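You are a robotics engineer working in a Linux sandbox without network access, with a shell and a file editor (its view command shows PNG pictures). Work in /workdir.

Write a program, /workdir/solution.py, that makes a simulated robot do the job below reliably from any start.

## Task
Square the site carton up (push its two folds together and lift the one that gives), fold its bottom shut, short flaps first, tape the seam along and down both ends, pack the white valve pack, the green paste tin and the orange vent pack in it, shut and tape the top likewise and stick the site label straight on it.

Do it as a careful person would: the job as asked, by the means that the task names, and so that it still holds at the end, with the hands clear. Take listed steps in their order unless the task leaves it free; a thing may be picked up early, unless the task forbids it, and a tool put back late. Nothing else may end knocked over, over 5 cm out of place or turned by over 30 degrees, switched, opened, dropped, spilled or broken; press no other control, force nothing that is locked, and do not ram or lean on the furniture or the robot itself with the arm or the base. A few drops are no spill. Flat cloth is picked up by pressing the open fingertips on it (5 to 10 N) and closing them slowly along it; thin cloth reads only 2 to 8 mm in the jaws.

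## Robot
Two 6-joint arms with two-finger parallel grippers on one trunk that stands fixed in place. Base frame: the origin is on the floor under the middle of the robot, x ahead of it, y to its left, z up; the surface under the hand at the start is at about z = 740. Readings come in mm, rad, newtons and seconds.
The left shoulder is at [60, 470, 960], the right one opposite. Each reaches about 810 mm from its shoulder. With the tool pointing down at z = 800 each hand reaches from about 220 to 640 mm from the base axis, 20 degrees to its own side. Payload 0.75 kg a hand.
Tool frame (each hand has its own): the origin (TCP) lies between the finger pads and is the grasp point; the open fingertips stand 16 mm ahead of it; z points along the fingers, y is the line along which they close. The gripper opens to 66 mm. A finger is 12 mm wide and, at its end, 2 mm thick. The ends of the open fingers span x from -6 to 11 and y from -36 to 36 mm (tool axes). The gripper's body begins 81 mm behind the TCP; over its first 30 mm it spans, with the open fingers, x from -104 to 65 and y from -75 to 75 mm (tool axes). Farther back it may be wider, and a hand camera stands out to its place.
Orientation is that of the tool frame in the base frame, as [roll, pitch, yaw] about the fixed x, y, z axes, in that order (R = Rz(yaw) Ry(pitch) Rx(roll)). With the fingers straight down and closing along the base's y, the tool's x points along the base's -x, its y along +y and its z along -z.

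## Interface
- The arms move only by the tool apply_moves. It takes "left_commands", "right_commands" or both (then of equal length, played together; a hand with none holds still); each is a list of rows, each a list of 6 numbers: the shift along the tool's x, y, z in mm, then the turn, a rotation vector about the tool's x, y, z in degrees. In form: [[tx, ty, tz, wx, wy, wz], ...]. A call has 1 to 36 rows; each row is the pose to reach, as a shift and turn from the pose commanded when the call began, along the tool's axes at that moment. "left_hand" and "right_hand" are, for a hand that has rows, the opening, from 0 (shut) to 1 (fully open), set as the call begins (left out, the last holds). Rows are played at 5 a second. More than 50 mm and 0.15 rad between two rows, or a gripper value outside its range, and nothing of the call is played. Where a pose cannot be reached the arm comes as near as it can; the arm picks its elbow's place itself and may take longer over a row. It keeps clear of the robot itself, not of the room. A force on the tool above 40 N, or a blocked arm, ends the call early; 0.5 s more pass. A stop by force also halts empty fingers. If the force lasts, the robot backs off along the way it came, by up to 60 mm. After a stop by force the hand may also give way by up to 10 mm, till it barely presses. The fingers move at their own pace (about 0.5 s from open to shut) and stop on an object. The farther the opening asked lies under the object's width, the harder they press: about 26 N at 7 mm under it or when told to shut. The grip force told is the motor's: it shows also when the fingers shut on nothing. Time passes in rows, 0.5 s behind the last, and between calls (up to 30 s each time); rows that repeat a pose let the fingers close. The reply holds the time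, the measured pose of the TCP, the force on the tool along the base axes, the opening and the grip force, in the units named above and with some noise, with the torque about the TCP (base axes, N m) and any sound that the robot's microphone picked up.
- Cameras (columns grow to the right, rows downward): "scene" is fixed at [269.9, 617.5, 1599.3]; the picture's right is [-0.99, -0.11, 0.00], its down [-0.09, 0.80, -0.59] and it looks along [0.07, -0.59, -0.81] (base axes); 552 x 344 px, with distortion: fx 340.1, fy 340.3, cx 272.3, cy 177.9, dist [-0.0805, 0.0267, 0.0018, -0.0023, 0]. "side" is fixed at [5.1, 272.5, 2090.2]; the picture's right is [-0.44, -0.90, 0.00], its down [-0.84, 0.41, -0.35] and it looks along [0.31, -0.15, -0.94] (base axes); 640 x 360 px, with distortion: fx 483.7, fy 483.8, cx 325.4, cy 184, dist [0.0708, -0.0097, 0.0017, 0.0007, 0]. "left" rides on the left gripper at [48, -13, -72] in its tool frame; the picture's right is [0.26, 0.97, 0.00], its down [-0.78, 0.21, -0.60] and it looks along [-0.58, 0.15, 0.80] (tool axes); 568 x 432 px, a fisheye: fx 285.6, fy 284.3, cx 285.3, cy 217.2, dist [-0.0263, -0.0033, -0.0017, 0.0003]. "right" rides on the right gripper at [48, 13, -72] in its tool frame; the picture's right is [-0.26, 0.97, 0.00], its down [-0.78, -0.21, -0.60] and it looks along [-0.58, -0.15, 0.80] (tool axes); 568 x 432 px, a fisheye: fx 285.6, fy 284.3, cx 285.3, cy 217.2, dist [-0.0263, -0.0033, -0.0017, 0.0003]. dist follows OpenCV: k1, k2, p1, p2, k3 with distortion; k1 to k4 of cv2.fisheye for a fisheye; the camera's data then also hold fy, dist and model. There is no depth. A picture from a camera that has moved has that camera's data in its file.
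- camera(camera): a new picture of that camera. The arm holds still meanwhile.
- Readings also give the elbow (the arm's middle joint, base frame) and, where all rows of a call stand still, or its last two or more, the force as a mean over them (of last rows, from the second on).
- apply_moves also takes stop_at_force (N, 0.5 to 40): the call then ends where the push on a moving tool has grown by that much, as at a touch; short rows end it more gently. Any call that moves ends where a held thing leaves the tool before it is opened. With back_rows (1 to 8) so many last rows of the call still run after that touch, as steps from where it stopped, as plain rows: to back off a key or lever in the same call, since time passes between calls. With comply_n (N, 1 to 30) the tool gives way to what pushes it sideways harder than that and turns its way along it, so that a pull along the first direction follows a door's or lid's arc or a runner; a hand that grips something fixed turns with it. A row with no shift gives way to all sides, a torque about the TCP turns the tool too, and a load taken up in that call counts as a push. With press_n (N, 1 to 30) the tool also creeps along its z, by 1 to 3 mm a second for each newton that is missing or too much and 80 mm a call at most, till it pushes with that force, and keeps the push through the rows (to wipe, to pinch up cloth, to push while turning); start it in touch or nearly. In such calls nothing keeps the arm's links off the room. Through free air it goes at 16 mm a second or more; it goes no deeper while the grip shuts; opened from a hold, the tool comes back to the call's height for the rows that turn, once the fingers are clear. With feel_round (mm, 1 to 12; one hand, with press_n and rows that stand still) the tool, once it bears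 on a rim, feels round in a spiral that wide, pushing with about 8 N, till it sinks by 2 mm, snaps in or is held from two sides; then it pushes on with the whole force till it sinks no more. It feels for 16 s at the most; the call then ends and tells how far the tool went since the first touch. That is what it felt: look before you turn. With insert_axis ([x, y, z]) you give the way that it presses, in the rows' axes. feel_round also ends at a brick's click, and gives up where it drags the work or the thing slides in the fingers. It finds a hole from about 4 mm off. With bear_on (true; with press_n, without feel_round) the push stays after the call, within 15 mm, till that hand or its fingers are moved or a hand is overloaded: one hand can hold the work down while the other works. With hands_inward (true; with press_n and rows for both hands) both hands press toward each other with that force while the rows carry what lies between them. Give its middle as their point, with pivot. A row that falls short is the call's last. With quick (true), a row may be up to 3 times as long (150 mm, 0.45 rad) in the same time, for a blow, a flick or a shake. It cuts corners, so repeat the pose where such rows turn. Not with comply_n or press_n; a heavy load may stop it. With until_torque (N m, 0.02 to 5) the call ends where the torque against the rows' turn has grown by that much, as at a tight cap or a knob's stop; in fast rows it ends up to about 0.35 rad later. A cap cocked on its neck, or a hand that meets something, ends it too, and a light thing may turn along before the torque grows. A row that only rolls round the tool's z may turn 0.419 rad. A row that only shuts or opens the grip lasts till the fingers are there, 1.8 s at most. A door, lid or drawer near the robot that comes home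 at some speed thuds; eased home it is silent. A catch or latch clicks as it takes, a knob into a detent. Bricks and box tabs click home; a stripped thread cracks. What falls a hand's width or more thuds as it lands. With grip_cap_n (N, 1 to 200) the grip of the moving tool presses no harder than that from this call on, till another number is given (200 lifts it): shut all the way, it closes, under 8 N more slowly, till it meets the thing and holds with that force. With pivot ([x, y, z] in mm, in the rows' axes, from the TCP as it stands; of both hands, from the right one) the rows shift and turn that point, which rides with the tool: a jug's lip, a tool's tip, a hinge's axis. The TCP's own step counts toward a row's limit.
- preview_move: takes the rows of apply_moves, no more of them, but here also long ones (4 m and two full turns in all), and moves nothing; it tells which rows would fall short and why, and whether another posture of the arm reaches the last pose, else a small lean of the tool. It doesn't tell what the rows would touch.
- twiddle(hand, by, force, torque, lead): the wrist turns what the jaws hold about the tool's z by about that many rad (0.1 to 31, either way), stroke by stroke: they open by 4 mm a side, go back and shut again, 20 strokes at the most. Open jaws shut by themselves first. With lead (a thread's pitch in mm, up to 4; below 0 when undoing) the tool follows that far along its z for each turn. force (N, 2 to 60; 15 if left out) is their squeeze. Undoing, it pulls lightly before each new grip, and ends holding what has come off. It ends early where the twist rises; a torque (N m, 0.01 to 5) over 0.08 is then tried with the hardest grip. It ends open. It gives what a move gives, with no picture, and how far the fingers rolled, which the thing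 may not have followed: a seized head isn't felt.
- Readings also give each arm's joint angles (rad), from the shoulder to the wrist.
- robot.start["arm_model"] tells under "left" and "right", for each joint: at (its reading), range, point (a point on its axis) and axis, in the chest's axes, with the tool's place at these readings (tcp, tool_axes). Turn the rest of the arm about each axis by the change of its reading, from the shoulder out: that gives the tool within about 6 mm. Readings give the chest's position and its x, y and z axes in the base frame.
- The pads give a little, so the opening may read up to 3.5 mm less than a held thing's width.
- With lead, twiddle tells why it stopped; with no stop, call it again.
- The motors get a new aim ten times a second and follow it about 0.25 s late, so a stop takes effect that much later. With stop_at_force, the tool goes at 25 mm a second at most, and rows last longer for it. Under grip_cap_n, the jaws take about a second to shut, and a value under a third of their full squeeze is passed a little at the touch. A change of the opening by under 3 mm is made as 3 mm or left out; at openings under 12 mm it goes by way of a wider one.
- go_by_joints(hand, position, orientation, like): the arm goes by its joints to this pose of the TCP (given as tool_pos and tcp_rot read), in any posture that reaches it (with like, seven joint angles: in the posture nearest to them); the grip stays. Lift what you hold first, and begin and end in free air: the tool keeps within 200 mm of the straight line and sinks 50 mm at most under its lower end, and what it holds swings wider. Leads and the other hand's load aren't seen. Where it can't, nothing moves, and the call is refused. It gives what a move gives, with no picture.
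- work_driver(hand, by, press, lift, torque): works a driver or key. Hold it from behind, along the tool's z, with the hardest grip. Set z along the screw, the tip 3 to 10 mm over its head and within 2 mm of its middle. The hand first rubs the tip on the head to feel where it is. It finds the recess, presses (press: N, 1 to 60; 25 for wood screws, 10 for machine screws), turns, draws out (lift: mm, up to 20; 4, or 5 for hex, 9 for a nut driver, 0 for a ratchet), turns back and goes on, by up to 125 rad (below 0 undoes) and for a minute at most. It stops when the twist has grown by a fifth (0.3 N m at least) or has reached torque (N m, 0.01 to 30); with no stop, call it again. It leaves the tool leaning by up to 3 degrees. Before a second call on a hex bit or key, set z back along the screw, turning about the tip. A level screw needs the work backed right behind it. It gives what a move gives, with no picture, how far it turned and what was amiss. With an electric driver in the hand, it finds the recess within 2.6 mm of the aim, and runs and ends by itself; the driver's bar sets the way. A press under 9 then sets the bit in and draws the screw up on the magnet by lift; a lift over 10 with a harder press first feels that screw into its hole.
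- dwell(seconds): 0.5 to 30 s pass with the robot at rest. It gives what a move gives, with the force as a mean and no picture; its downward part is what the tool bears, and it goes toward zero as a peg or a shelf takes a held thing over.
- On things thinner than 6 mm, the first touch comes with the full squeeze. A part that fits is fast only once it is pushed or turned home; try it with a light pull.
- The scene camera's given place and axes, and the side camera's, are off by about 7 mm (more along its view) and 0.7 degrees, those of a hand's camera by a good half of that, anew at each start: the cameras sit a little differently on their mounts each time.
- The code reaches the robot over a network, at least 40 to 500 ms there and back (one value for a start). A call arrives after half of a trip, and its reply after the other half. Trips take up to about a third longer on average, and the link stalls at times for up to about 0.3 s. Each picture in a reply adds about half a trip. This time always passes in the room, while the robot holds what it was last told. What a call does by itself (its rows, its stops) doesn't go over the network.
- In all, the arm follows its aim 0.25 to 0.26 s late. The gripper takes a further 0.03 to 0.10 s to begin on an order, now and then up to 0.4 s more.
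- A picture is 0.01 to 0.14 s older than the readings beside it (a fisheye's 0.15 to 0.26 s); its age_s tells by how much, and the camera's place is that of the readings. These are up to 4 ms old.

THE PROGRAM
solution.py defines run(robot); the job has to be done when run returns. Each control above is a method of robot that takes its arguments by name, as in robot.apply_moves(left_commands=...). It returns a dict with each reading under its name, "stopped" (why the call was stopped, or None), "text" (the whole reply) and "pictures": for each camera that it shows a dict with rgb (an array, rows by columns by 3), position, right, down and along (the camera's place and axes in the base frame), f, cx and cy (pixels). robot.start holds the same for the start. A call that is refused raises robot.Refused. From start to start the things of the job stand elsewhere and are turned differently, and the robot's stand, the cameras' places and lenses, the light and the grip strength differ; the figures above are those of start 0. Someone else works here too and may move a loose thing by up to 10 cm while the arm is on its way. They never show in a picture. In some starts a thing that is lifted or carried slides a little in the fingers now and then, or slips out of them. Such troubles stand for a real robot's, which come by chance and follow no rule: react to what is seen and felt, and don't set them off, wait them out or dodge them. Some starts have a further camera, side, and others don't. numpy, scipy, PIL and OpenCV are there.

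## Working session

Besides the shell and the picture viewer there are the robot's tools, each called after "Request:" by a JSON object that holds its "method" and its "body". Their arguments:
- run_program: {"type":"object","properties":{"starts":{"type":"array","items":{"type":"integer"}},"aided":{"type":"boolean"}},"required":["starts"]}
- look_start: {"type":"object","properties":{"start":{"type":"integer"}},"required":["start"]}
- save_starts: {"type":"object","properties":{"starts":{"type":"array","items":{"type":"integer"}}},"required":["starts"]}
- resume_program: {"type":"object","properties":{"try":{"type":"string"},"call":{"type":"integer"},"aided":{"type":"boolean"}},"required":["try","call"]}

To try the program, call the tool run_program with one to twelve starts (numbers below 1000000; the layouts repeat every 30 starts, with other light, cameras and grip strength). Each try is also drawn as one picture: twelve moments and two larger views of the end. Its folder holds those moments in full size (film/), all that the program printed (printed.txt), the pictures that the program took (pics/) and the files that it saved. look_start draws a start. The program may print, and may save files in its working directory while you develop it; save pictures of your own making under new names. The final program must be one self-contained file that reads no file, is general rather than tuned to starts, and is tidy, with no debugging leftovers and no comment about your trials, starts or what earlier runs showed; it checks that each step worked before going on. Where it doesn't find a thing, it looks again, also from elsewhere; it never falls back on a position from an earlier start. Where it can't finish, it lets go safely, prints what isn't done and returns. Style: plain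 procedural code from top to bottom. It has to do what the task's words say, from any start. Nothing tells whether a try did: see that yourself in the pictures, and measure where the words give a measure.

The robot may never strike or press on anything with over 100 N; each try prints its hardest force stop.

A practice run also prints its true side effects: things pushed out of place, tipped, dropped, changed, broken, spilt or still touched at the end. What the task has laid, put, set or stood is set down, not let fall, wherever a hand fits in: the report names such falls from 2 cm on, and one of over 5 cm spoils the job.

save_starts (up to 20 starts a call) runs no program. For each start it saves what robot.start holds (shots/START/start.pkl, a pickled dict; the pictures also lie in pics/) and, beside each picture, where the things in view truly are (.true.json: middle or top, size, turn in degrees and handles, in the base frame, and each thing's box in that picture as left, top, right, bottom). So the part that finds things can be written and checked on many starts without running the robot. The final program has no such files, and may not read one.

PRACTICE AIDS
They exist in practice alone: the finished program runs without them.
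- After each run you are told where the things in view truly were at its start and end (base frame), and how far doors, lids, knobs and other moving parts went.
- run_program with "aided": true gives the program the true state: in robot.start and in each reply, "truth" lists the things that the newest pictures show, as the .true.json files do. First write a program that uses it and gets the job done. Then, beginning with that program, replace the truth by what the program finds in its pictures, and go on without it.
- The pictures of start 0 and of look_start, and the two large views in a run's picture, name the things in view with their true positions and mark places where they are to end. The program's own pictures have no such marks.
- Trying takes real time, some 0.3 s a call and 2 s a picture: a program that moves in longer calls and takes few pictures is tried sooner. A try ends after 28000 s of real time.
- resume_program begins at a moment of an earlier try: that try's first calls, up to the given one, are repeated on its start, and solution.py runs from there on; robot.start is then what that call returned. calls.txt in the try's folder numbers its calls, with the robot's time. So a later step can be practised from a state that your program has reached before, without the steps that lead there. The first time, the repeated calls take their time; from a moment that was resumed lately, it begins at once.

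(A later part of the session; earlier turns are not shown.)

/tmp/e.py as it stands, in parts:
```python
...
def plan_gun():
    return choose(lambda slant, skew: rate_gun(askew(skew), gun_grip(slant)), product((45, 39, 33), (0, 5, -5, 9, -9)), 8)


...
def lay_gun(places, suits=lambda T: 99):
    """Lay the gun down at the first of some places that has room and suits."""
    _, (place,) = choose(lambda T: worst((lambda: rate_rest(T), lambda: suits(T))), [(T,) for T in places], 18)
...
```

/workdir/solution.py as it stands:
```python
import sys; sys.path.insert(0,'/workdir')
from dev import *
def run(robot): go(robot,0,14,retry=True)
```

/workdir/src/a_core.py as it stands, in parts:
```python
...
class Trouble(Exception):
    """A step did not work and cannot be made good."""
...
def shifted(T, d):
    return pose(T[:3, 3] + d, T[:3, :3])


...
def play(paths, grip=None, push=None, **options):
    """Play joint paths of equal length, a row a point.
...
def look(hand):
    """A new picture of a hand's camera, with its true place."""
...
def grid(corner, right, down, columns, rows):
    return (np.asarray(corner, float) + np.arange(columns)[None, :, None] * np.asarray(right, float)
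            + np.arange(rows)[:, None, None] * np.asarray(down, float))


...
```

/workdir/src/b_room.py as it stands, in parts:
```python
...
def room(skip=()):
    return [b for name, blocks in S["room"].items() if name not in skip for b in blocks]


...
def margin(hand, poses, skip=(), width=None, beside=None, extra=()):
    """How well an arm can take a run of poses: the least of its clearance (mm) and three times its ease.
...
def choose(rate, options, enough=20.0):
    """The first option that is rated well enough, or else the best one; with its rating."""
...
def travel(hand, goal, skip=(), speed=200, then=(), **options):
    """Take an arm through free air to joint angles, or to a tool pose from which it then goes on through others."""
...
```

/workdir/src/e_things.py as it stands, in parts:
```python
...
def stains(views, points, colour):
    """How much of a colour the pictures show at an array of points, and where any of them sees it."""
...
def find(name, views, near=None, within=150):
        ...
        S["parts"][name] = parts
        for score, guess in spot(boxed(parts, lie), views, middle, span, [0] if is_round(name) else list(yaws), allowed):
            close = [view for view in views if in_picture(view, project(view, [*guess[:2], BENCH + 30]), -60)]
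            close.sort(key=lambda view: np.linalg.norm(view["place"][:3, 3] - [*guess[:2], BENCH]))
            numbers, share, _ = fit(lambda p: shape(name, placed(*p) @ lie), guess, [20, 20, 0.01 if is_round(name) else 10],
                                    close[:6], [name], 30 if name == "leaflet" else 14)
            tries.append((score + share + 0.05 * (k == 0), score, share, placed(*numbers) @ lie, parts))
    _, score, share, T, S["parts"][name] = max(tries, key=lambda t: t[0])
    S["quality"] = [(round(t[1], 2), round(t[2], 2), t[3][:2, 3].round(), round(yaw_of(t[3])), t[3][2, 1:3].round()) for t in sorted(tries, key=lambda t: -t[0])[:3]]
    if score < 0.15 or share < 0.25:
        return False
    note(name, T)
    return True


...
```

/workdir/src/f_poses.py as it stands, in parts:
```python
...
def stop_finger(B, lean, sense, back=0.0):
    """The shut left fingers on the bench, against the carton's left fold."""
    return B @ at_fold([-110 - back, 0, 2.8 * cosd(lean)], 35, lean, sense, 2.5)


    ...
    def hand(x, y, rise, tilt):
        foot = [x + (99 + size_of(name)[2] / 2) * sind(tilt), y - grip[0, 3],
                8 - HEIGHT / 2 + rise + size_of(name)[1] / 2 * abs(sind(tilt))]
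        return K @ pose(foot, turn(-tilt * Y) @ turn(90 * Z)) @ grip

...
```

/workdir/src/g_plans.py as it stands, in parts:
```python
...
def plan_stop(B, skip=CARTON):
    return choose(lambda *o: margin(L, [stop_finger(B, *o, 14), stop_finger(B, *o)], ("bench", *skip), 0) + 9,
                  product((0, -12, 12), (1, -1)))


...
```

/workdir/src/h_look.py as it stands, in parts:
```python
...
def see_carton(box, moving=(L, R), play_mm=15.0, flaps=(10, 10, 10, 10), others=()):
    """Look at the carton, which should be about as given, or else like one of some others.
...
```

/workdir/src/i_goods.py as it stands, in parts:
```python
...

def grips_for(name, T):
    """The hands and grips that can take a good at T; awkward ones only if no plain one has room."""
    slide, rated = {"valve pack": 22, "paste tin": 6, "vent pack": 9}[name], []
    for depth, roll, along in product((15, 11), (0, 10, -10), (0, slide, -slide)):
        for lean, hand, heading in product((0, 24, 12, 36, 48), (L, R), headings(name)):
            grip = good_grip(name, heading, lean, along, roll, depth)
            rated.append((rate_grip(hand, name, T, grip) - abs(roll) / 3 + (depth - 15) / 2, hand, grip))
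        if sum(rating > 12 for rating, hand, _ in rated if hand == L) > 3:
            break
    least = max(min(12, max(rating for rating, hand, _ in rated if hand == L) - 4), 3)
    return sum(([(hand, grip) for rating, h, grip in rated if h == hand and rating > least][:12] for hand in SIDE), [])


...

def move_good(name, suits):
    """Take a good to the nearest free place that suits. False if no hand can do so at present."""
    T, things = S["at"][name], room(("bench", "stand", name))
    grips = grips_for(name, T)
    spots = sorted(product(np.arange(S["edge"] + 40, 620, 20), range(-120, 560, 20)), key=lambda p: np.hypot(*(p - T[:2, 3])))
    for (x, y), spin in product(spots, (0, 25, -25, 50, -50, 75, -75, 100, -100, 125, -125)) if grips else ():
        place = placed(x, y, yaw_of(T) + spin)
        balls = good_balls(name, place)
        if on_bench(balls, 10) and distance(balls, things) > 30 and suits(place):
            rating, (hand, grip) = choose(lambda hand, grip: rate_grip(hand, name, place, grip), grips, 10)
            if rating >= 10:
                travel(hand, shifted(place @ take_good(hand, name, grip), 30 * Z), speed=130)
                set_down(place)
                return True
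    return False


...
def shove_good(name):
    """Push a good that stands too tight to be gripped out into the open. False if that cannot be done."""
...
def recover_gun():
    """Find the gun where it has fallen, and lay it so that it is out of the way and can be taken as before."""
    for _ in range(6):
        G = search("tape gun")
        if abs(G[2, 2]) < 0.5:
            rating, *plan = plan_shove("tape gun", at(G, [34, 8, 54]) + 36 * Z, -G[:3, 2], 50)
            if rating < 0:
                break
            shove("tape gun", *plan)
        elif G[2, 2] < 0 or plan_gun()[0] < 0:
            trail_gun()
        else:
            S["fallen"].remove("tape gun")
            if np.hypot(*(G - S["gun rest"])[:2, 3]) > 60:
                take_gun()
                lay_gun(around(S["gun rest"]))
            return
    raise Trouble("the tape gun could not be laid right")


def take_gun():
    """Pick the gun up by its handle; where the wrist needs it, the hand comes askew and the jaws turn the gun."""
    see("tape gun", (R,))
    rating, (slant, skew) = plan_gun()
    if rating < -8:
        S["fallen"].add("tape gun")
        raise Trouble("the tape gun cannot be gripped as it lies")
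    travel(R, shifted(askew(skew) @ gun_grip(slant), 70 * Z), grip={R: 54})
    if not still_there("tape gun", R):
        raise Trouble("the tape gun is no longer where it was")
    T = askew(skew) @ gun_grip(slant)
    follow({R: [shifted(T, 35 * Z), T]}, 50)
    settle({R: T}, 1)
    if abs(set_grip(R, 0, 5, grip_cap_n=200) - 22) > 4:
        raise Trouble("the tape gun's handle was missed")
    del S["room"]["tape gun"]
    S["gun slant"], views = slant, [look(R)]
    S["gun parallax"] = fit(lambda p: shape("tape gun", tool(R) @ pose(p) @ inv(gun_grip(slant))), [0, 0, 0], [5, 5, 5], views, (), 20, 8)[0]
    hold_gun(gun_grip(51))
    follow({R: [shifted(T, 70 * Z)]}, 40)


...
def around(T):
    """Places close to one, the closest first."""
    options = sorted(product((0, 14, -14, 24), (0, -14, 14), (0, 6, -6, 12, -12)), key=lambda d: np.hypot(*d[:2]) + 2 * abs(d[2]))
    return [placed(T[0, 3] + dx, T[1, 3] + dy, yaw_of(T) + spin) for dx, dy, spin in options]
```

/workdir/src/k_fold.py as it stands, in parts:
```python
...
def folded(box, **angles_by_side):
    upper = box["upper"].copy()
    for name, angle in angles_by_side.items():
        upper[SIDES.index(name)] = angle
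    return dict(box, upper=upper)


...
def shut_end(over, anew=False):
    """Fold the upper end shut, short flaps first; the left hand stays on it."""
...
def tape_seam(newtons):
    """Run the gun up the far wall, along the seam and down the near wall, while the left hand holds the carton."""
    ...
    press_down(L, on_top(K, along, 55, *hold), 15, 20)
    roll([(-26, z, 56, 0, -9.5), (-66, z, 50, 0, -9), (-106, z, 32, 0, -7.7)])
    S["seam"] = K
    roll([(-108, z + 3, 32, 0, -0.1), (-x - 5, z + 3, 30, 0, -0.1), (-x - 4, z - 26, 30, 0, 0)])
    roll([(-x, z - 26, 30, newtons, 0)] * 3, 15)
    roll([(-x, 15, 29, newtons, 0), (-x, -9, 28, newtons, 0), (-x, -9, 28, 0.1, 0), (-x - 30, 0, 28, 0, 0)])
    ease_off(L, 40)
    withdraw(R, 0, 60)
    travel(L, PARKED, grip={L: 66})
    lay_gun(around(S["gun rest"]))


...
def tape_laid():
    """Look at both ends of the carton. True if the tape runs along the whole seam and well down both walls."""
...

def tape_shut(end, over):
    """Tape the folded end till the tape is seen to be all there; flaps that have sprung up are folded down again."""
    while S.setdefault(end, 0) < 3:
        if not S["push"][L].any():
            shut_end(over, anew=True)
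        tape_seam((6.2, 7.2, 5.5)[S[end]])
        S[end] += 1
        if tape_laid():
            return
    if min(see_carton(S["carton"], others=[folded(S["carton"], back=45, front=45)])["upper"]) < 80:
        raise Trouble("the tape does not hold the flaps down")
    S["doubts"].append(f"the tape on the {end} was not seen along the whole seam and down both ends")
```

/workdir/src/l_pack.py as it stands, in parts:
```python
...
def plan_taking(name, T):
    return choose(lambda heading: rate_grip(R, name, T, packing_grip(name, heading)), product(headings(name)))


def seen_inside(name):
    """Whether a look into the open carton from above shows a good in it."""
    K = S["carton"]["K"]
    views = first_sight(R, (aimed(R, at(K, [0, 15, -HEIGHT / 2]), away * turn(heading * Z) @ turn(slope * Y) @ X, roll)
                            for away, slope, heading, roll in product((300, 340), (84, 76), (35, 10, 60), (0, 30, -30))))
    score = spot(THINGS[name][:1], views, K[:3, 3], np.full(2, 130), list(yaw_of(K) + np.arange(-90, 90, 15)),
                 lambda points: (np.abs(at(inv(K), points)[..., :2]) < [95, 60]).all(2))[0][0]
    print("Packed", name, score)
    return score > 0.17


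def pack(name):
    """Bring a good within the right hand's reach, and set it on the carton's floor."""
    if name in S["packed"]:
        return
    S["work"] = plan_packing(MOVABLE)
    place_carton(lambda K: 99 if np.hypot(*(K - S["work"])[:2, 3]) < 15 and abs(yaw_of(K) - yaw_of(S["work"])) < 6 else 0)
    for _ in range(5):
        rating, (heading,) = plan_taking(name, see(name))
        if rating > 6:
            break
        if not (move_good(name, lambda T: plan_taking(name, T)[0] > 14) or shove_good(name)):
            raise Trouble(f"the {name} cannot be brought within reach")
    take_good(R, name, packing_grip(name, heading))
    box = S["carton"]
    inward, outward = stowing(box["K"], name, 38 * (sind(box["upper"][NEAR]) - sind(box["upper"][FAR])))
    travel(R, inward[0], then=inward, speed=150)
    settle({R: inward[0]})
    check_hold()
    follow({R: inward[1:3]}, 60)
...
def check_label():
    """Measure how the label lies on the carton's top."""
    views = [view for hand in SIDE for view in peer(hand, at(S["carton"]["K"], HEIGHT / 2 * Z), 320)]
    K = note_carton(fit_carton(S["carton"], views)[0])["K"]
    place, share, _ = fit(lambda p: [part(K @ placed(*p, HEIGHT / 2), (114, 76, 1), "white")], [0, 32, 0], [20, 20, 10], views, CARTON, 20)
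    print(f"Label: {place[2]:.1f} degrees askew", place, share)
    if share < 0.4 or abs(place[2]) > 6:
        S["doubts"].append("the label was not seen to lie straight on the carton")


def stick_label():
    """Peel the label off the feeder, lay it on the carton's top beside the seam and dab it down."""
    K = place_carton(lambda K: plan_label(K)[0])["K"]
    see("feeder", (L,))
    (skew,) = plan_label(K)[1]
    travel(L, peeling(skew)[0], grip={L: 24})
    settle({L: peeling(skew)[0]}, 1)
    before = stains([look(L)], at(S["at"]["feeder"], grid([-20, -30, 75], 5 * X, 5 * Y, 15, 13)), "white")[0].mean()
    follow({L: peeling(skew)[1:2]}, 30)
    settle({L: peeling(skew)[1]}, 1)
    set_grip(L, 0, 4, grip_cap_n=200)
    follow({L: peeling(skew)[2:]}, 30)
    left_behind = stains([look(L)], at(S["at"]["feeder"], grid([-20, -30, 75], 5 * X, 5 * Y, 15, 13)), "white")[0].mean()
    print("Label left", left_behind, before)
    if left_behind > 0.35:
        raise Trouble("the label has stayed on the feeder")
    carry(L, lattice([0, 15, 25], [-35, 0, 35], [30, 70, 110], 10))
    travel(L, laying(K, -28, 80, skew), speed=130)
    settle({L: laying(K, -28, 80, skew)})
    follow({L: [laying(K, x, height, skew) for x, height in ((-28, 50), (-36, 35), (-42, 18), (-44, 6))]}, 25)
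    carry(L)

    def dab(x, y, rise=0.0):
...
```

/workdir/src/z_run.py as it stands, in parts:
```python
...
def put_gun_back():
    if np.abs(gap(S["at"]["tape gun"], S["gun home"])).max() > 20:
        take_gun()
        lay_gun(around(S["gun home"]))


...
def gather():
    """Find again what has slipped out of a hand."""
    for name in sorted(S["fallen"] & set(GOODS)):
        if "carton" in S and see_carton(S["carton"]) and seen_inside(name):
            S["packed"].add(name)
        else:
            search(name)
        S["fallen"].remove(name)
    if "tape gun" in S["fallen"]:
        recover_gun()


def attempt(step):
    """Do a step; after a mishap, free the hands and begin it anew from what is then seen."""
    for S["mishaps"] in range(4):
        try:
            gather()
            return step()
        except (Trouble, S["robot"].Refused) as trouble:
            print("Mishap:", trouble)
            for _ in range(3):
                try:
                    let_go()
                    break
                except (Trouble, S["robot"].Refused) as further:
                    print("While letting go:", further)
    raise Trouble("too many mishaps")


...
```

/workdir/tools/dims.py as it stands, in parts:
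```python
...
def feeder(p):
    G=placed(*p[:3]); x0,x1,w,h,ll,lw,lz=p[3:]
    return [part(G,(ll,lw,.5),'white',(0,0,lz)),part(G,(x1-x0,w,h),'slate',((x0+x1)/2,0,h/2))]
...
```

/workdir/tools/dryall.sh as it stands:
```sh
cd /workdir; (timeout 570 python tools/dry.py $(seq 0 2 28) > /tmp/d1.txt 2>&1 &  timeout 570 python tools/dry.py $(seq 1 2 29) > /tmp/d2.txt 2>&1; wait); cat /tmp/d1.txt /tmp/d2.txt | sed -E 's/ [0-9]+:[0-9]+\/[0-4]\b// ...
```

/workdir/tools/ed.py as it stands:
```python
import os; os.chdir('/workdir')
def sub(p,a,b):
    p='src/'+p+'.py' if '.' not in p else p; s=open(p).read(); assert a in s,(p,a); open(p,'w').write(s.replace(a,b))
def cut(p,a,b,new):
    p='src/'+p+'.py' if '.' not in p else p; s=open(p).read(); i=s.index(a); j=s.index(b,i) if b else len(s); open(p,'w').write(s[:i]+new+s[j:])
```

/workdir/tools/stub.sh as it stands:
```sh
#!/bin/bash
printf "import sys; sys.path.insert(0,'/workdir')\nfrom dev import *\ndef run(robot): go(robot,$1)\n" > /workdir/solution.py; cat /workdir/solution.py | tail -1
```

```bash
cd /workdir; python3 - <<'E'
import sys; sys.path.insert(0,'tools')
from ed import *
sub('g_plans','''    return choose(lambda *o: margin(L, [stop_finger(B, *o, 14), stop_finger(B, *o)], ("bench", *skip), 0) + 9,
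                  product((0, -12, 12), (1, -1)))
''','''    """How the left hand can back the carton's fold: it may come close to its joints' limits, but not to the feeder."""
    def rate(*option):
        poses = [shifted(stop_finger(B, *option, 14), rise * Z) for rise in (55, 28, 0)] + [stop_finger(B, *option)]
        return margin(L, poses, ("bench", *skip), 0, extra=[(back, half + 6) for back, half in S["room"]["feeder"]]) + 9

    return choose(rate, product((0, -12, 12, -22), (1, -1)))
''')
sub('i_goods','''def grips_for(name, T):
    """The hands and grips that can take a good at T; awkward ones only if no plain one has room."""''','''def grips_for(name, T, tightest=3):
    """The hands and grips that can take a good at T; awkward ones only if no plain one has room."""''')
sub('i_goods','if hand == L) - 4), 3)','if hand == L) - 4), tightest)')
sub('i_goods','def move_good(name, suits):','def move_good(name, suits, tightest=3):')
sub('i_goods','    grips = grips_for(name, T)\n','    grips = grips_for(name, T, tightest)\n')
sub('l_pack','''    """Bring a good within the right hand's reach, and set it on the carton's floor."""
''','''    """Bring a good within the right hand's reach, and set it on the carton's floor."""
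    def handy(T):
        return plan_taking(name, T)[0] > 14

''')
sub('l_pack','move_good(name, lambda T: plan_taking(name, T)[0] > 14) or shove_good(name)','move_good(name, handy) or shove_good(name) or move_good(name, handy, -6)')
E
bash tools/dryall.sh
```

```text
0 pics 95 1:108/11 8:71/6
2 pics 92
4 pics 92
6 pics 87 1:77/7
8 pics 95
10 pics 92 8:77/6
12 pics 92
14 pics 92
     move_good/take_good l:feeder 3
16 pics 98 1:122/20
     move_good/travel l:feeder 3; pack/travel r:feeder 2
18 pics 92
     square_up/open_fold r:tape gun 4
20 pics 95
22 pics 98 8:70/5
24 pics 95 8:77/5
26 pics 89
28 pics 92
1 pics 89 1:89/6
     square_up/open_fold r:tape gun 4
3 pics 94 8:68/6
5 pics 92 8:71/5
7 pics 92
9 pics 92
     square_up/open_fold r:tape gun 4; turn_over/carry_by_edges r:carton 3
11 pics 92
13 pics 92
     move_good/travel l:feeder 3; turn_over/carry_by_edges r:carton 4
15 pics 92
17 pics 100 1:109/7
19 pics 89
21 pics 95 1:108/6 6:52/5
     pack/travel r:feeder 4
23 pics 92
25 pics 92
27 pics 84
     square_up/open_fold r:tape gun 4
29 pics 91 8:83/6
     shove_good/shove l:valve pack -17
```

```bash
cd /workdir; python3 - <<'E'
import sys; sys.path.insert(0,'tools')
from ed import *
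sub('k_fold','''    travel(L, PARKED, grip={L: 66})
    lay_gun(around(S["gun rest"]))
''','''    travel(L, PARKED, grip={L: 66})
''')
cut('k_fold','def tape_shut(',None,'''def tape_shut(end, over):
    """Tape the folded end till the tape is seen to be all there; flaps that have sprung up are folded down again."""
    presses = S.setdefault(end, [6.2, 7.2, 5.5])  # newtons against the walls, for each strip still to be tried
    if len(presses) < 3 and tape_laid():
        return
    while presses:
        if not S["push"][L].any():
            shut_end(over, anew=True)
        tape_seam(presses[0])
        del presses[0]
        lay_gun(around(S["gun rest"]))
        if tape_laid():
            return
    if min(see_carton(S["carton"], others=[folded(S["carton"], back=45, front=45)])["upper"]) < 80:
        raise Trouble("the tape does not hold the flaps down")
    S["doubts"].append(f"the tape on the {end} was not seen along the whole seam and down both ends")
''')
sub('z_run','''    """Find again what has slipped out of a hand."""''','''    """Find again what has slipped out of a hand. A gun that cannot be laid right is left, so that other steps can go on."""''')
sub('z_run','''    if "tape gun" in S["fallen"]:
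        recover_gun()
''','''    if "tape gun" in S["fallen"] and S.setdefault("gun tries", 0) < 3:
        S["gun tries"] += 1
        recover_gun()
        S["gun tries"] = 0
''')
sub('z_run','in range(4):\n        try:\n            gather()','in range(6):\n        try:\n            gather()')
sub('z_run','''    if np.abs(gap(S["at"]["tape gun"], S["gun home"])).max() > 20:''','''    if "tape gun" in S["fallen"] or np.abs(gap(S["at"]["tape gun"], S["gun home"])).max() > 20:''')
sub('i_goods','''    see("tape gun", (R,))
    rating, (slant, skew) = plan_gun()
    if rating < -8:''','''    upturned = see("tape gun", (R,))[2, 2] < 0.5
    rating, (slant, skew) = plan_gun()
    if upturned or rating < -8:''')
sub('l_pack','''    print("Packed", name, score)
''','')
sub('l_pack','''    before = stains([look(L)], at(S["at"]["feeder"], grid([-20, -30, 75], 5 * X, 5 * Y, 15, 13)), "white")[0].mean()
''','')
sub('l_pack','''    left_behind = stains([look(L)], at(S["at"]["feeder"], grid([-20, -30, 75], 5 * X, 5 * Y, 15, 13)), "white")[0].mean()
    print("Label left", left_behind, before)
    if left_behind > 0.35:''','''    if stains([look(L)], at(S["at"]["feeder"], grid([-20, -30, 75], 5 * X, 5 * Y, 15, 13)), "white")[0].mean() > 0.35:''')
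sub('l_pack','degrees askew", place, share)','degrees askew")')
cut('e_things','    S["quality"] =','    if score < 0.15','')
E
grep -h "Label left\|Packed\|Label:" runs/08[01]_*/log.txt | awk '{print $2,$3,$4,$5,$6,$7,$8,$9}' | sort | uniq -c | sort -k2 | grep -v "Label:" | head -30; grep -n 'S\["fit"\]\|return play\|spans\|print(' src/*.py; sed -n 95,171p src/b_room.py
```

```text
      1 Label left 0.0 0.30769232    
      1 Label left 0.010256411 0.41538462    
      1 Label left 0.012108368 0.9279892    
      1 Label left 0.056435276 0.99050444    
      1 Label left 0.056724496 0.89169616    
      1 Label left 0.057326894 0.952359    
      1 Label left 0.05784258 0.974359    
      1 Label left 0.092307694 0.98442036    
      1 Label left 0.09383723 0.6977867    
      1 Label left 0.104527265 0.9379625    
      1 Label left 0.113327436 0.9193796    
      1 Label left 0.15384616 0.9745206    
      1 Label left 0.1828429 0.9652139    
      1 Label left 0.20232974 0.9336313    
      1 Label left 0.22249392 0.9278146    
      1 Label left 0.2560854 0.9553938    
      2 Packed paste tin 0.0    
     15 Packed paste tin 0.9    
      2 Packed paste tin 1.0    
      5 Packed valve pack 0.3    
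      5 Packed valve pack 0.4    
      4 Packed valve pack 0.5    
      3 Packed valve pack 0.6    
     14 Packed vent pack 0.6    
      2 Packed vent pack 0.7    
src/a_core.py:286:            return play(rest, push={**{h: S["push"][h] for h in SIDE if h not in paths}, **push}, **options)
src/a_core.py:326:    return play(paced(paths, speed), **options)
src/a_core.py:331:    return play(paced({hand: np.linspace(S["aim"][hand], q, 16) for hand, q in goals.items()}, speed), **options)
src/a_core.py:345:    return play({hand: [S["aim"][hand]] * rows for hand in push}, push=push)
src/a_core.py:526:    S["fit"] = (len(pairs), len(first), left_over, errors)
src/j_square.py:94:    spans = [np.linalg.norm(at(tool(R), TIP) - at(tool(L), TIP)), np.linalg.norm(at(right(35), TIP) - at(stop_finger(B, *stop), TIP))]
src/j_square.py:95:    if abs(spans[0] - spans[1] + 5) > 13:
src/k_fold.py:219:    print(f"Tape: {seam:.0f} mm along the seam, and down the ends", " and ".join(f"{length:.0f} mm" for length in ends))
src/l_pack.py:60:    print(f"Label: {place[2]:.1f} degrees askew")
src/z_run.py:81:            print("Mishap:", trouble)
src/z_run.py:87:                    print("While letting go:", further)
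src/z_run.py:97:            print("Not done:", "; ".join(name for name, _ in STEPS[k:]))
src/z_run.py:99:    print("Not done for certain: " + "; ".join(S["doubts"]) if S["doubts"] else "The carton is packed, taped and labelled.")
def route(hand, goal, skip=(), keep=25.0):
    """Corners of a way in joint angles that keeps clear of the room and the other arm."""
    start, blocks, partner = S["aim"][hand], room(skip), arm_balls(other(hand), S["aim"][other(hand)])

    def free(q):
        balls = arm_balls(hand, q)
        return min(distance(balls, blocks), apart(balls, partner) - 10)

    ends = [(q, free(q) - 2) for q in (start, goal)]

    def passable(a, b):
        count = int(np.abs(b - a) @ [600, 600, 500, 250, 300, 150] / 25) + 2
        way = np.linspace(a, b, count)
        for q in way[np.argsort(np.arange(count) * 0.618 % 1)]:
            if free(q) < min(keep, *(there + 40 * np.abs(q - end).max() for end, there in ends)):
                return False
        return True

    if passable(start, goal):
        return [start, goal]
    chance = np.random.default_rng(0)
    trees = [[[start]], [[goal]]]
    for k in range(900):
        mine, theirs = trees[k % 2], trees[1 - k % 2]
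        way = mine[chance.integers(len(mine))]
        lift = np.array([0, -0.5, -0.2, 0, 0, 0]) * chance.random()
        q = way[-1] + (theirs[0][0] - way[-1]) * chance.random() * 0.5 + lift + chance.normal(0, 0.08 + k / 2500, 6)
        if ease(q) < 2 or not passable(way[-1], q):
            continue
        mine.append(way + [q])
        for rest in sorted(theirs, key=lambda w: np.abs(w[-1] - q).sum())[:2]:
            if passable(q, rest[-1]):
                corners = mine[-1] + rest[::-1] if k % 2 == 0 else rest + mine[-1][::-1]
                short = [0]
                while short[-1] < len(corners) - 1:
                    i = short[-1]
                    short.append(next(j for j in range(len(corners) - 1, i, -1)
                                      if j == i + 1 or passable(corners[i], corners[j])))
                return [corners[i] for i in short]
    raise Trouble(f"no clear way was found for the {hand} arm")


def make_way(hand, poses):
    """Park the other arm, if it is idle and would be in the way at some poses."""
    idle = other(hand)
    if opening(idle) > 60 and not S["push"][idle].any():
        beside = arm_balls(idle, S["aim"][idle])
        if min(apart(arm_balls(hand, q), beside) for q in solved(hand, poses)) < 45:
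            travel(idle, PARKED)


def travel(hand, goal, skip=(), speed=200, then=(), **options):
    """Take an arm through free air to joint angles, or to a tool pose from which it then goes on through others."""
    if goal.shape == (4, 4):
        make_way(hand, [goal, *then])
        goal = solved(hand, [goal])[0]
    for q in route(hand, goal, skip)[1:]:
        swing({hand: q}, speed, **options)


def backed(T, by):
    return T @ pose([0, 0, -by])


def withdraw(hand, back=0.0, rise=0.0, speed=70):
    """Draw a hand back along its fingers and then lift it, as far as its joints allow."""
    T = tool(hand)
    way = [backed(T, d) for d in np.arange(5, back + 1, 5)] + [shifted(backed(T, back), d * Z) for d in np.arange(5, rise + 1, 5)]
    way = [W for W in way if leeway(inverse(hand, W)) > 1]
    if way:
        follow({hand: way}, speed)


def furnish(edge):
    """The fixed things: the bench from its front edge on, and the robot's own stand."""
    S["room"]["bench"] = [block(pose([edge + 400, 0, BENCH - 100]), [800, 2400, 200])]
    S["room"]["stand"] = [block(pose([-10, 0, 735]), [400, 1300, 200])]
```

```bash
cd /workdir; sed -i 's/"white")\[0\].mean() > 0.35:/"white")[0].mean() > 0.6:/' src/l_pack.py; sed -n '1,40p;165,365p;500,542p' src/a_core.py; grep -n "= follow(\|if follow(\|= bear(\|= swing(\|not follow(\|= play(" src/*.py
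```

```text
import re
from itertools import product

import numpy as np
import cv2
from scipy.optimize import least_squares
from scipy.spatial.transform import Rotation

X, Y, Z = np.eye(3)
BENCH = 740.0
L, R = "left", "right"
SIDE = {L: -1, R: 1}
TIP = np.array([3.0, 0, 16])  # the middle between the fingertips, in the tool frame
S = {}  # what the program knows: readings, calibration, the things on the bench


class Trouble(Exception):
    """A step did not work and cannot be made good."""


# ---------------------------------------------------------------- geometry

def unit(v):
    v = np.asarray(v, float)
    return v / np.linalg.norm(v)


def pose(p, rotation=None):
    T = np.eye(4)
    T[:3, 3] = p
    if rotation is not None:
        T[:3, :3] = rotation
    return T


def inv(T):
    return pose(-T[:3, :3].T @ T[:3, 3], T[:3, :3].T)


def at(T, points):


def from_motors(hand, T):
    return inverse(hand, S["shoulder"][hand] @ inv(SHOULDER[hand]) @ T)


def leeway(q):
    """Degrees left to the nearest joint limit, the stretched elbow or the stretched wrist."""
    if q is None:
        return -90.0
    return np.degrees(min((q - LOW).min(), (HIGH - q).min(), (q[2] - 0.4) / 2))


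def sag(hand, q, push=np.zeros(3)):
    """How far the joints give under the arm's weight, its load and a push (N) that it exerts."""
    s = SIDE[hand]
    upper, fore, wrist, tool = links(hand, q)
    axis = np.array([s * Z, upper[:3, 1], fore[:3, 1], s * fore[:3, 2], wrist[:3, 1], s * wrist[:3, 2]])
    lever = np.zeros((6, 3))
    lever[:2] += 5.9 * upper[:3, 2] + upper[:3, 0]
    lever[:3] += 3.3 * fore[:3, 2]
    lever += 0.65 * wrist[:3, 2] - 0.1 * tool[:3, 0]
    weight, centre = S["load"][hand]
    origin = np.array([upper[:3, 3]] * 2 + [fore[:3, 3]] + [wrist[:3, 3]] * 3)
    lever += weight * (at(tool, centre) - origin) / 1000
    torque = np.cross(lever, -Z) - np.cross(at(tool, S["point"][hand]) - origin, push) / 1000
    return SOFTNESS * (torque * axis).sum(1)


def strength(hand, T, way):
    """The hardest push (N) one way at a pose, before the arm takes itself for blocked."""
    q = inverse(hand, T)
    return 0.0 if q is None else 0.112 / np.abs(sag(hand, q, way) - sag(hand, q)).max()


def read_pose(reply, hand):
    return pose(reply[hand + "_tool_pos"], Rotation.from_euler("xyz", reply[hand + "_tcp_rot"]).as_matrix())


def joints(hand):
    """The true joint angles, from the last reading."""
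    return S["read"][hand] + S["offset"][hand]


def tool(hand):
    return forward(hand, joints(hand))


def opening(hand):
    return S["reply"][hand + "_grip_width"]


def force(hand):
    return np.array(S["reply"][hand + "_force"], float)


def take_readings(reply):
    S["reply"] = {k: v for k, v in reply.items() if k != "pictures"}
    for hand in SIDE:
        told = np.array(reply[hand + "_joint angles"])[[0, 1, 3, 4, 5, 6]]
        fine = from_motors(hand, read_pose(reply, hand))
        S["read"][hand] = fine if fine is not None and np.abs(fine - told).max() < 0.02 else told


def trust_reading(hand):
    """In free air the reading shows where the motors are aimed."""
    q = S["read"][hand]
    S["command"][hand] = to_motors(hand, q - sag(hand, q) + FRICTION * S["drag"][hand])
    S["aim"][hand], S["push"][hand] = joints(hand), np.zeros(3)


def commands(hand, path, push):
    """Motor poses that bring the true tool along a path of joint angles, against sag and friction."""
    out, drag = [], S["drag"][hand]
    before = S["aim"][hand] - sag(hand, S["aim"][hand], S["push"][hand])
    for q, now in zip(path, np.linspace(S["push"][hand], push, len(path) + 1)[1:]):
        strained = q - sag(hand, q, now)
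        drag = np.clip(drag + (strained - before) / 0.002, -1, 1)
        before = strained
        out.append((to_motors(hand, strained - S["offset"][hand] + FRICTION * drag), drag, q, now))
    return out


def play(paths, grip=None, push=None, **options):
    """Play joint paths of equal length, a row a point.

    The hands named in push bear on something, with a force that changes steadily to the one given."""
    push = push or {}
    paths = {**{hand: [S["aim"][hand]] * len(next(iter(paths.values()))) for hand in push}, **paths}
    steps = {hand: commands(hand, path, push.get(hand, np.zeros(3))) for hand, path in paths.items()}
    first = {hand: S["command"][hand] for hand in paths}
    rows = {hand: [] for hand in paths}
    for k in range(len(next(iter(steps.values())))):
        hops = [gap(first[hand], steps[hand][k][0]) for hand in paths]
        parts = int(max(max(np.linalg.norm(d[:3]) / 48, np.linalg.norm(d[3:]) / 8.3) for d in hops)) + 1
        for hand in paths:
            T, *rest = steps[hand][k]
            rows[hand] += [(between(first[hand], T, (i + 1) / parts), *rest) for i in range(parts)]
            first[hand] = T
    total = len(rows[hand])
    size = -(-total // -(-total // 36))
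    for k in range(0, total, size):
        call = dict(options)
        for hand in paths:
            moves = [inv(S["command"][hand]) @ T for T, *_ in rows[hand][k:k + size]]
            call[hand + "_commands"] = [np.r_[M[:3, 3], angles(M[:3, :3])].round(3).tolist() for M in moves]
            if grip and hand in grip and k == 0:
                call[hand + "_hand"] = float(np.clip(grip[hand] / 66, 0, 1))
        reply = S["robot"].apply_moves(**call)
        take_readings(reply)
        stopped = reply["stopped"] or ""
        for hand in paths:
            S["command"][hand], S["drag"][hand], S["aim"][hand], S["push"][hand] = rows[hand][k:k + size][-1]
            if stopped or hand not in push:
                trust_reading(hand)
        if "now the measured" in stopped:
            S["command"] = {hand: read_pose(reply, hand) for hand in SIDE}
        if "held thing left" in stopped and all(S["held"][hand] is None for hand in SIDE if f"{hand} hand" in stopped):
            done = min(k + int(re.search(r"row (\d+)", stopped)[1]), total) - 1
            rest = {hand: [q for _, _, q, _ in rows[hand][done:]] if hand in paths
                    else [S["aim"][hand]] * (total - done) for hand in SIDE}
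            return play(rest, push={**{h: S["push"][h] for h in SIDE if h not in paths}, **push}, **options)
        if stopped:
            S["push"] = {hand: np.zeros(3) for hand in SIDE}
            raise Trouble(stopped)


def paced(paths, speed):
    """Resample joint paths of equal length to rows at a tool speed (mm/s), easing in and out."""
    cost = 0
    for hand, path in paths.items():
        tools = [forward(hand, q) for q in path]
        hops = np.array([gap(a, b) for a, b in zip(tools, tools[1:])])
        cost = np.maximum(cost, np.maximum.reduce([
            np.linalg.norm(hops[:, :3], axis=1), 5.0 * np.linalg.norm(hops[:, 3:], axis=1),
            170 * np.abs(np.diff(path, axis=0)).max(1)]))
    way = np.r_[0, np.cumsum(cost + 1e-6)]
    count = int(way[-1] / (speed / 5)) + 1
    pace = np.minimum(1.0, 0.4 * np.minimum(np.arange(1, count + 3), np.arange(count + 2, 0, -1)))
    if way[-1] < 8:
        pace = np.ones(1)
    marks = np.cumsum(pace) / pace.sum() * way[-1]
    return {hand: np.column_stack([np.interp(marks, way, column) for column in np.array(path).T])
            for hand, path in paths.items()}


def solved(hand, poses):
    path = [inverse(hand, T) for T in poses]
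    if any(leeway(q) < 0 for q in path):
        raise Trouble(f"the {hand} arm cannot reach along its way")


def follow(ways, speed=150, **options):
    """Lead the tools through lists of poses of equal length, in straight lines."""
    paths = {}
    for hand, way in ways.items():
        way = [forward(hand, S["aim"][hand])] + list(way)
        parts = max(1, 12 // (len(way) - 1))
        paths[hand] = solved(hand, way[:1] + [between(a, b, (i + 1) / parts)
                                              for a, b in zip(way, way[1:]) for i in range(parts)])
    return play(paced(paths, speed), **options)


def swing(goals, speed=200, **options):
    """Go to joint angles on a straight line of the joints."""
    return play(paced({hand: np.linspace(S["aim"][hand], q, 16) for hand, q in goals.items()}, speed), **options)


def settle(goals, within=1.5):
    """Take out what the soft joints have left over at poses in free air."""
    for _ in range(3):
        off = {hand: T for hand, T in goals.items() if np.linalg.norm(gap(tool(hand), T)[:3]) > within}
        if not off:
            return
        play({hand: solved(hand, [T]) for hand, T in off.items()})


def bear(push, rows=4):
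    """Change the force with which the hands push where they stand."""
    return play({hand: [S["aim"][hand]] * rows for hand in push}, push=push)


def set_grip(hand, width, rows=3, **options):
    """Work the fingers while the arm stands still."""
    reply = S["robot"].apply_moves(**{hand + "_commands": [[0.0] * 6] * rows,
                                      hand + "_hand": float(np.clip(width / 66, 0, 1))}, **options)
    take_readings(reply)
    return opening(hand)


def carry(hand, balls=None, weight=0.0, centre=TIP, point=TIP):
    """Note what a hand holds, in its tool frame: its shape, its weight (N) and centre, and the point it pushes with."""
    S["held"][hand], S["load"][hand], S["point"][hand] = balls, (weight, centre), point


def begin(robot):
    S.update(robot=robot, shoulder=dict(SHOULDER), mishaps=0, doubts=[], parts=dict(THINGS), fallen=set(), packed=set())
    S.update({name: {} for name in ("read", "command", "aim", "push", "offset", "drag", "held", "load", "point",
                                    "mount", "told_mount", "white", "at", "room")})
    take_readings(robot.start)
            way *= ((BENCH - places[index, 2, 3]) / way[:, 2])[:, None]
            hits.append(places[index, :2, 3] + way[:, :2])
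            ranges = ranges + np.linalg.norm(way, axis=1)
        return (hits[0] - hits[1]) * (600 / ranges)[:, None]

    errors = np.zeros(36)
    for reach, scales in ((110, (30, 10, 4, 2, 1)), (6, (1, 0.7, 0.7))):
        marks = [bench_marks(view) for view in views]
        pairs = [(i, j, shared_marks(marks[i], marks[j], reach))
                 for i in range(len(views)) for j in range(i) if marks[i] and marks[j]]
        pairs = [p for p in pairs if p[2]]
        if sum(views[i]["name"] != views[j]["name"] for i, j, _ in pairs) < 2 or len(pairs) < len(views):
            return False
        first, second = (np.concatenate([[p[k]] * len(p[2][0]) for p in pairs]) for k in (0, 1))
        rays_a, rays_b = (np.vstack([p[2][k] for p in pairs]) for k in (0, 1))
        share = np.concatenate([[min(1.0, 30 / len(p[2][0]))] * len(p[2][0]) for p in pairs])
        for scale in scales:
            for _ in range(2):
                miss = mismatch(errors)
                weight = np.repeat(share / (scale ** 2 + (miss ** 2).sum(1)), 2)
                slope = np.column_stack([(mismatch(errors + d) - miss).ravel() * 1e3 for d in np.eye(36) / 1e3])
                errors = errors - np.linalg.solve(slope.T @ (slope * weight[:, None]) + np.diag(spread ** -2.0),
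                                                  slope.T @ (miss.ravel() * weight) + errors / spread ** 2)
        left_over = np.median(np.linalg.norm(mismatch(errors), axis=1))
    for hand in SIDE:
        S["aim"][hand] = joints(hand)
    S["fit"] = (len(pairs), len(first), left_over, errors)
    return left_over < 1.5


def survey():
    """Look the bench over with both hand cameras and calibrate the arms on what they saw."""
    views = []
    swing({hand: PARKED for hand in SIDE})
    for extra in (0.0, 0.12):
        for hand in SIDE:
            for q in SURVEY:
                swing({hand: q - [extra, 0, extra / 2, 0, 0, 2 * extra]})
                views.append(look(hand))
            swing({hand: PARKED})
        if calibrate(views):
            return views
    raise Trouble("the arms could not be calibrated on the bench")
```

```bash
cd /workdir; python3 - <<'E'
import sys; sys.path.insert(0,'tools')
from ed import *
sub('a_core','''            return play(rest, push={**{h: S["push"][h] for h in SIDE if h not in paths}, **push}, **options)
''','''            play(rest, push={**{h: S["push"][h] for h in SIDE if h not in paths}, **push}, **options)
            return
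''')
sub('a_core','    return play(','    play(')
sub('a_core','''    S["fit"] = (len(pairs), len(first), left_over, errors)
''','')
E
awk 'length>135{print FILENAME": "FNR": "length}' src/*.py; awk 'length>120' src/*.py | wc -l; python3 -c "import pyflakes" ; grep -n "S\[.fit.\]" dev.py tools/*.py | head -3; cat tools/build.py; tools/stub.sh "11,14,retry=True,tag='t',source='s13_11',replay=('077_start13',686)"
```

```text
src/f_poses.py: 6: 137
src/h_look.py: 77: 145
src/i_goods.py: 268: 141
src/k_fold.py: 213: 139
src/l_pack.py: 59: 139
src/z_run.py: 18: 141
src/z_run.py: 20: 140
60
tools/calx.py:43:    e=np.r_[S['fit'][3],np.zeros(len(spread)-24)]
tools/recal.py:9:    t=time.time(); ok=calibrate(H); print(n,ok,S['fit'][:2],round(S['fit'][2],2),'%.0fs'%(time.time()-t),S['fit'][3].reshape(2,-1)[:,12:17].ravel())
import glob
s=''.join(open(f).read() for f in sorted(glob.glob('/workdir/src/*.py')))
open('/workdir/solution.py','w').write(s); compile(s,'solution.py','exec'); print(len(s.split('\n')),'lines')
def run(robot): go(robot,11,14,retry=True,tag='t',source='s13_11',replay=('077_start13',686))Traceback (most recent call last):
  File "<string>", line 1, in <module>
    import pyflakes
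ModuleNotFoundError: No module named 'pyflakes'
```

Request:
{"method": "resume_program", "body": {"try": "077_start13", "call": 686, "aided": true}}

```text
start 13: the program ran to its end; ended at 1947 s after 294 calls; force stops 1, the hardest at 40 N; side effects: none; picture: runs/082_start13/film.png
truly, at the start (base frame, mm): site carton middle [500.0, -203.0, 742.0], turned -62.0 degrees; white valve pack middle [391.0, -10.0, 759.0], turned -180.0 degrees; site carton inside top [460.0, -224.0, 818.0], turned -62.0 degrees; green paste tin middle [395.0, 219.0, 758.0], turned 18.0 degrees; orange vent pack middle [404.0, 119.0, 756.0], turned -120.0 degrees; site label middle [505.0, 40.0, 815.0], turned -104.0 degrees; site carton front bottom flap middle [421.0, -244.0, 742.0], turned to 0.0 degrees (shut 90.0, open 0.0); site carton left bottom flap middle [408.0, -212.0, 748.0], turned to 0.0 degrees (shut 90.0, open 0.0); site carton back bottom flap middle [491.0, -377.0, 751.0], turned to 0.0 degrees (shut 90.0, open 0.0); label feeder middle [530.0, 34.0, 777.0], turned -104.0 degrees; site carton left wall middle [483.0, -172.0, 748.0], turned to 2.0 degrees (shut 90.0, open 0.0); site carton back wall middle [570.0, -335.0, 751.0], turned to 178.0 degrees (shut 90.0, open 0.0); site carton left top flap middle [558.0, -132.0, 748.0], turned to 0.0 degrees (shut 90.0, open 0.0); site carton front top flap middle [578.0, -161.0, 742.0], turned to 0.0 degrees (shut 90.0, open 0.0); site carton back top flap middle [648.0, -294.0, 751.0], turned to 0.0 degrees (shut 90.0, open 0.0); blue tape gun middle [573.0, -595.0, 769.0], turned 33.0 degrees
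truly, at the end (base frame, mm): site carton middle [463.0, -96.0, 792.0], turned -39.0 degrees; white valve pack middle [373.0, -105.0, 766.0], turned 52.0 degrees; site carton inside top [415.0, -156.0, 748.0], turned -39.0 degrees; green paste tin middle [482.0, -177.0, 765.0], turned 44.0 degrees; orange vent pack middle [430.0, -136.0, 759.0], turned -128.0 degrees; site label middle [505.0, 40.0, 815.0], turned -104.0 degrees; site carton back top flap middle [384.0, -191.0, 866.0], turned to 52.7 degrees (shut 90.0, open 0.0); site carton right top flap middle [472.0, -201.0, 841.0], turned to 87.7 degrees (shut 90.0, open 0.0); site carton back wall middle [365.0, -214.0, 792.0], turned to 89.3 degrees (shut 90.0, open 0.0)
truly, parts that move: site carton front bottom flap turns from 90 (shut) to 0 (open) degrees: 0 at the start, -4.5 to 90.3 on the way, 90 at the end; site carton left bottom flap turns from 90 (shut) to 0 (open) degrees: 0 at the start, 0 to 137.1 on the way, 89.7 at the end; site carton back bottom flap turns from 90 (shut) to 0 (open) degrees: 0 at the start, 0 to 90.3 on the way, 90 at the end; site carton left wall turns from 90 (shut) to 0 (open) degrees: 2 at the start, 2 to 135 on the way, 90.7 at the end; site carton back wall turns from 90 (shut) to 0 (open) degrees: 178 at the start, 45 to 178 on the way, 89.3 at the end; site carton left top flap turns from 90 (shut) to 0 (open) degrees: 0 at the start, -0.4 to 127.4 on the way, 87.7 at the end; site carton front top flap turns from 90 (shut) to 0 (open) degrees: 0 at the start, -0.2 to 90.3 on the way, 52.7 at the end; site carton back top flap turns from 90 (shut) to 0 (open) degrees: 0 at the start, -1.9 to 90.3 on the way, 52.7 at the end
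```

```bash
cd /workdir; cut -c1-220 runs/082_start13/log.txt | head -60
```

```text
 670 == 11 tape the top t=1380
 673 take_gun tape gun True [ 595. -672.] 14 err [ 55.6 200.1] -75.5
 676 take_gun tape gun True [ 595. -673.] 14 err [ 0.1 -0.8] 0.3
 686   [stopped: stopped in row 13 (right hand): the held thing left the tool; the commanded pose is now th tape_seam/travel ]
 686   [ ['heard: thud'] tape_seam/travel ]
 686 Mishap: stopped in row 13 (right hand): the held thing left the tool; the commanded pose is now the measured one
 686    AT travel:152 < tape_seam:162 < tape_shut:231 < attempt:79
 709   [stopped: stopped in row 27 (right hand): the force on the tool passed its limit at 40 N (the readin recover_gun/trail_gun ]
 709 Mishap: stopped in row 27 (right hand): the force on the tool passed its limit at 40 N (the readings are from after the stop); the commanded pose is now the measured one
 709    AT trail_gun:224 < recover_gun:241 < gather:70 < attempt:78
 765 Mishap: the tape gun has fallen and was not found again
 765    AT search:50 < recover_gun:234 < gather:70 < attempt:78
 822 Mishap: the tape gun has fallen and was not found again
 822    AT search:50 < recover_gun:234 < gather:70 < attempt:78
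 836 shut_end share 0.77 K [ 429. -153.  792.] -37 err [ 0.3 -0.9  0.6] [ 0.   0.1 -0.2] upper [87. 53. 82. 52.] true [88. 53. 88. 52.] shear -0/1
 858 place_carton share 0.93 K [ 411. -153.  792.] -40 err [ 0.5 -1.2  0.7] [-0.  0.  0.] upper [84. 53. 82. 52.] true [88. 52. 88. 52.] shear -0/1
 870 fold_back_flap share 0.90 K [ 410. -153.  792.] -40 err [ 0.9 -1.2  0.4] [ 0.   0.  -0.1] upper [88. 63. 87. 53.] true [88. 62. 88. 52.] shear -0/1
 887 fold_front_flap share 0.93 K [ 414. -151.  792.] -39 err [-0.3 -0.9  0.3] [0.  0.  0.2] upper [90. 83. 90. 87.] true [89. 82. 90. 86.] shear -0/1
 898 fold_front_flap share 0.86 K [ 413. -151.  793.] -39 err [ 0.6 -0.7 -0. ] [0.  0.  0.1] upper [90. 90. 90. 90.] true [90. 90. 90. 90.] shear -0/1
 907 Mishap: the tape gun was not found again
 907    AT see:36 < take_gun:253 < tape_seam:160 < tape_shut:231 < attempt:79
 922 shut_end share 0.74 K [ 413. -151.  792.] -39 err [ 0.1 -1.2  0.5] [-0.   0.1  0.2] upper [88. 54. 83. 53.] true [88. 53. 88. 53.] shear -0/1
 933 fold_back_flap share 0.88 K [ 411. -151.  792.] -39 err [ 0.8 -0.9  0.5] [ 0. -0. -0.] upper [87. 64. 87. 54.] true [88. 63. 88. 53.] shear -0/1
 950 fold_front_flap share 0.84 K [ 414. -150.  792.] -39 err [ 0.2 -0.7  0.3] [0.  0.  0.2] upper [90. 83. 90. 88.] true [90. 83. 90. 87.] shear -0/1
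 961 fold_front_flap share 0.87 K [ 414. -150.  792.] -38 err [ 0.4 -0.3  0.2] [ 0.  0. -0.] upper [90. 90. 90. 90.] true [90. 90. 90. 90.] shear -0/1
 970 Mishap: the tape gun was not found again
 970    AT see:36 < take_gun:253 < tape_seam:160 < tape_shut:231 < attempt:79
 979 FAILED Trouble('too many mishaps') attempt:88 < go:142
```

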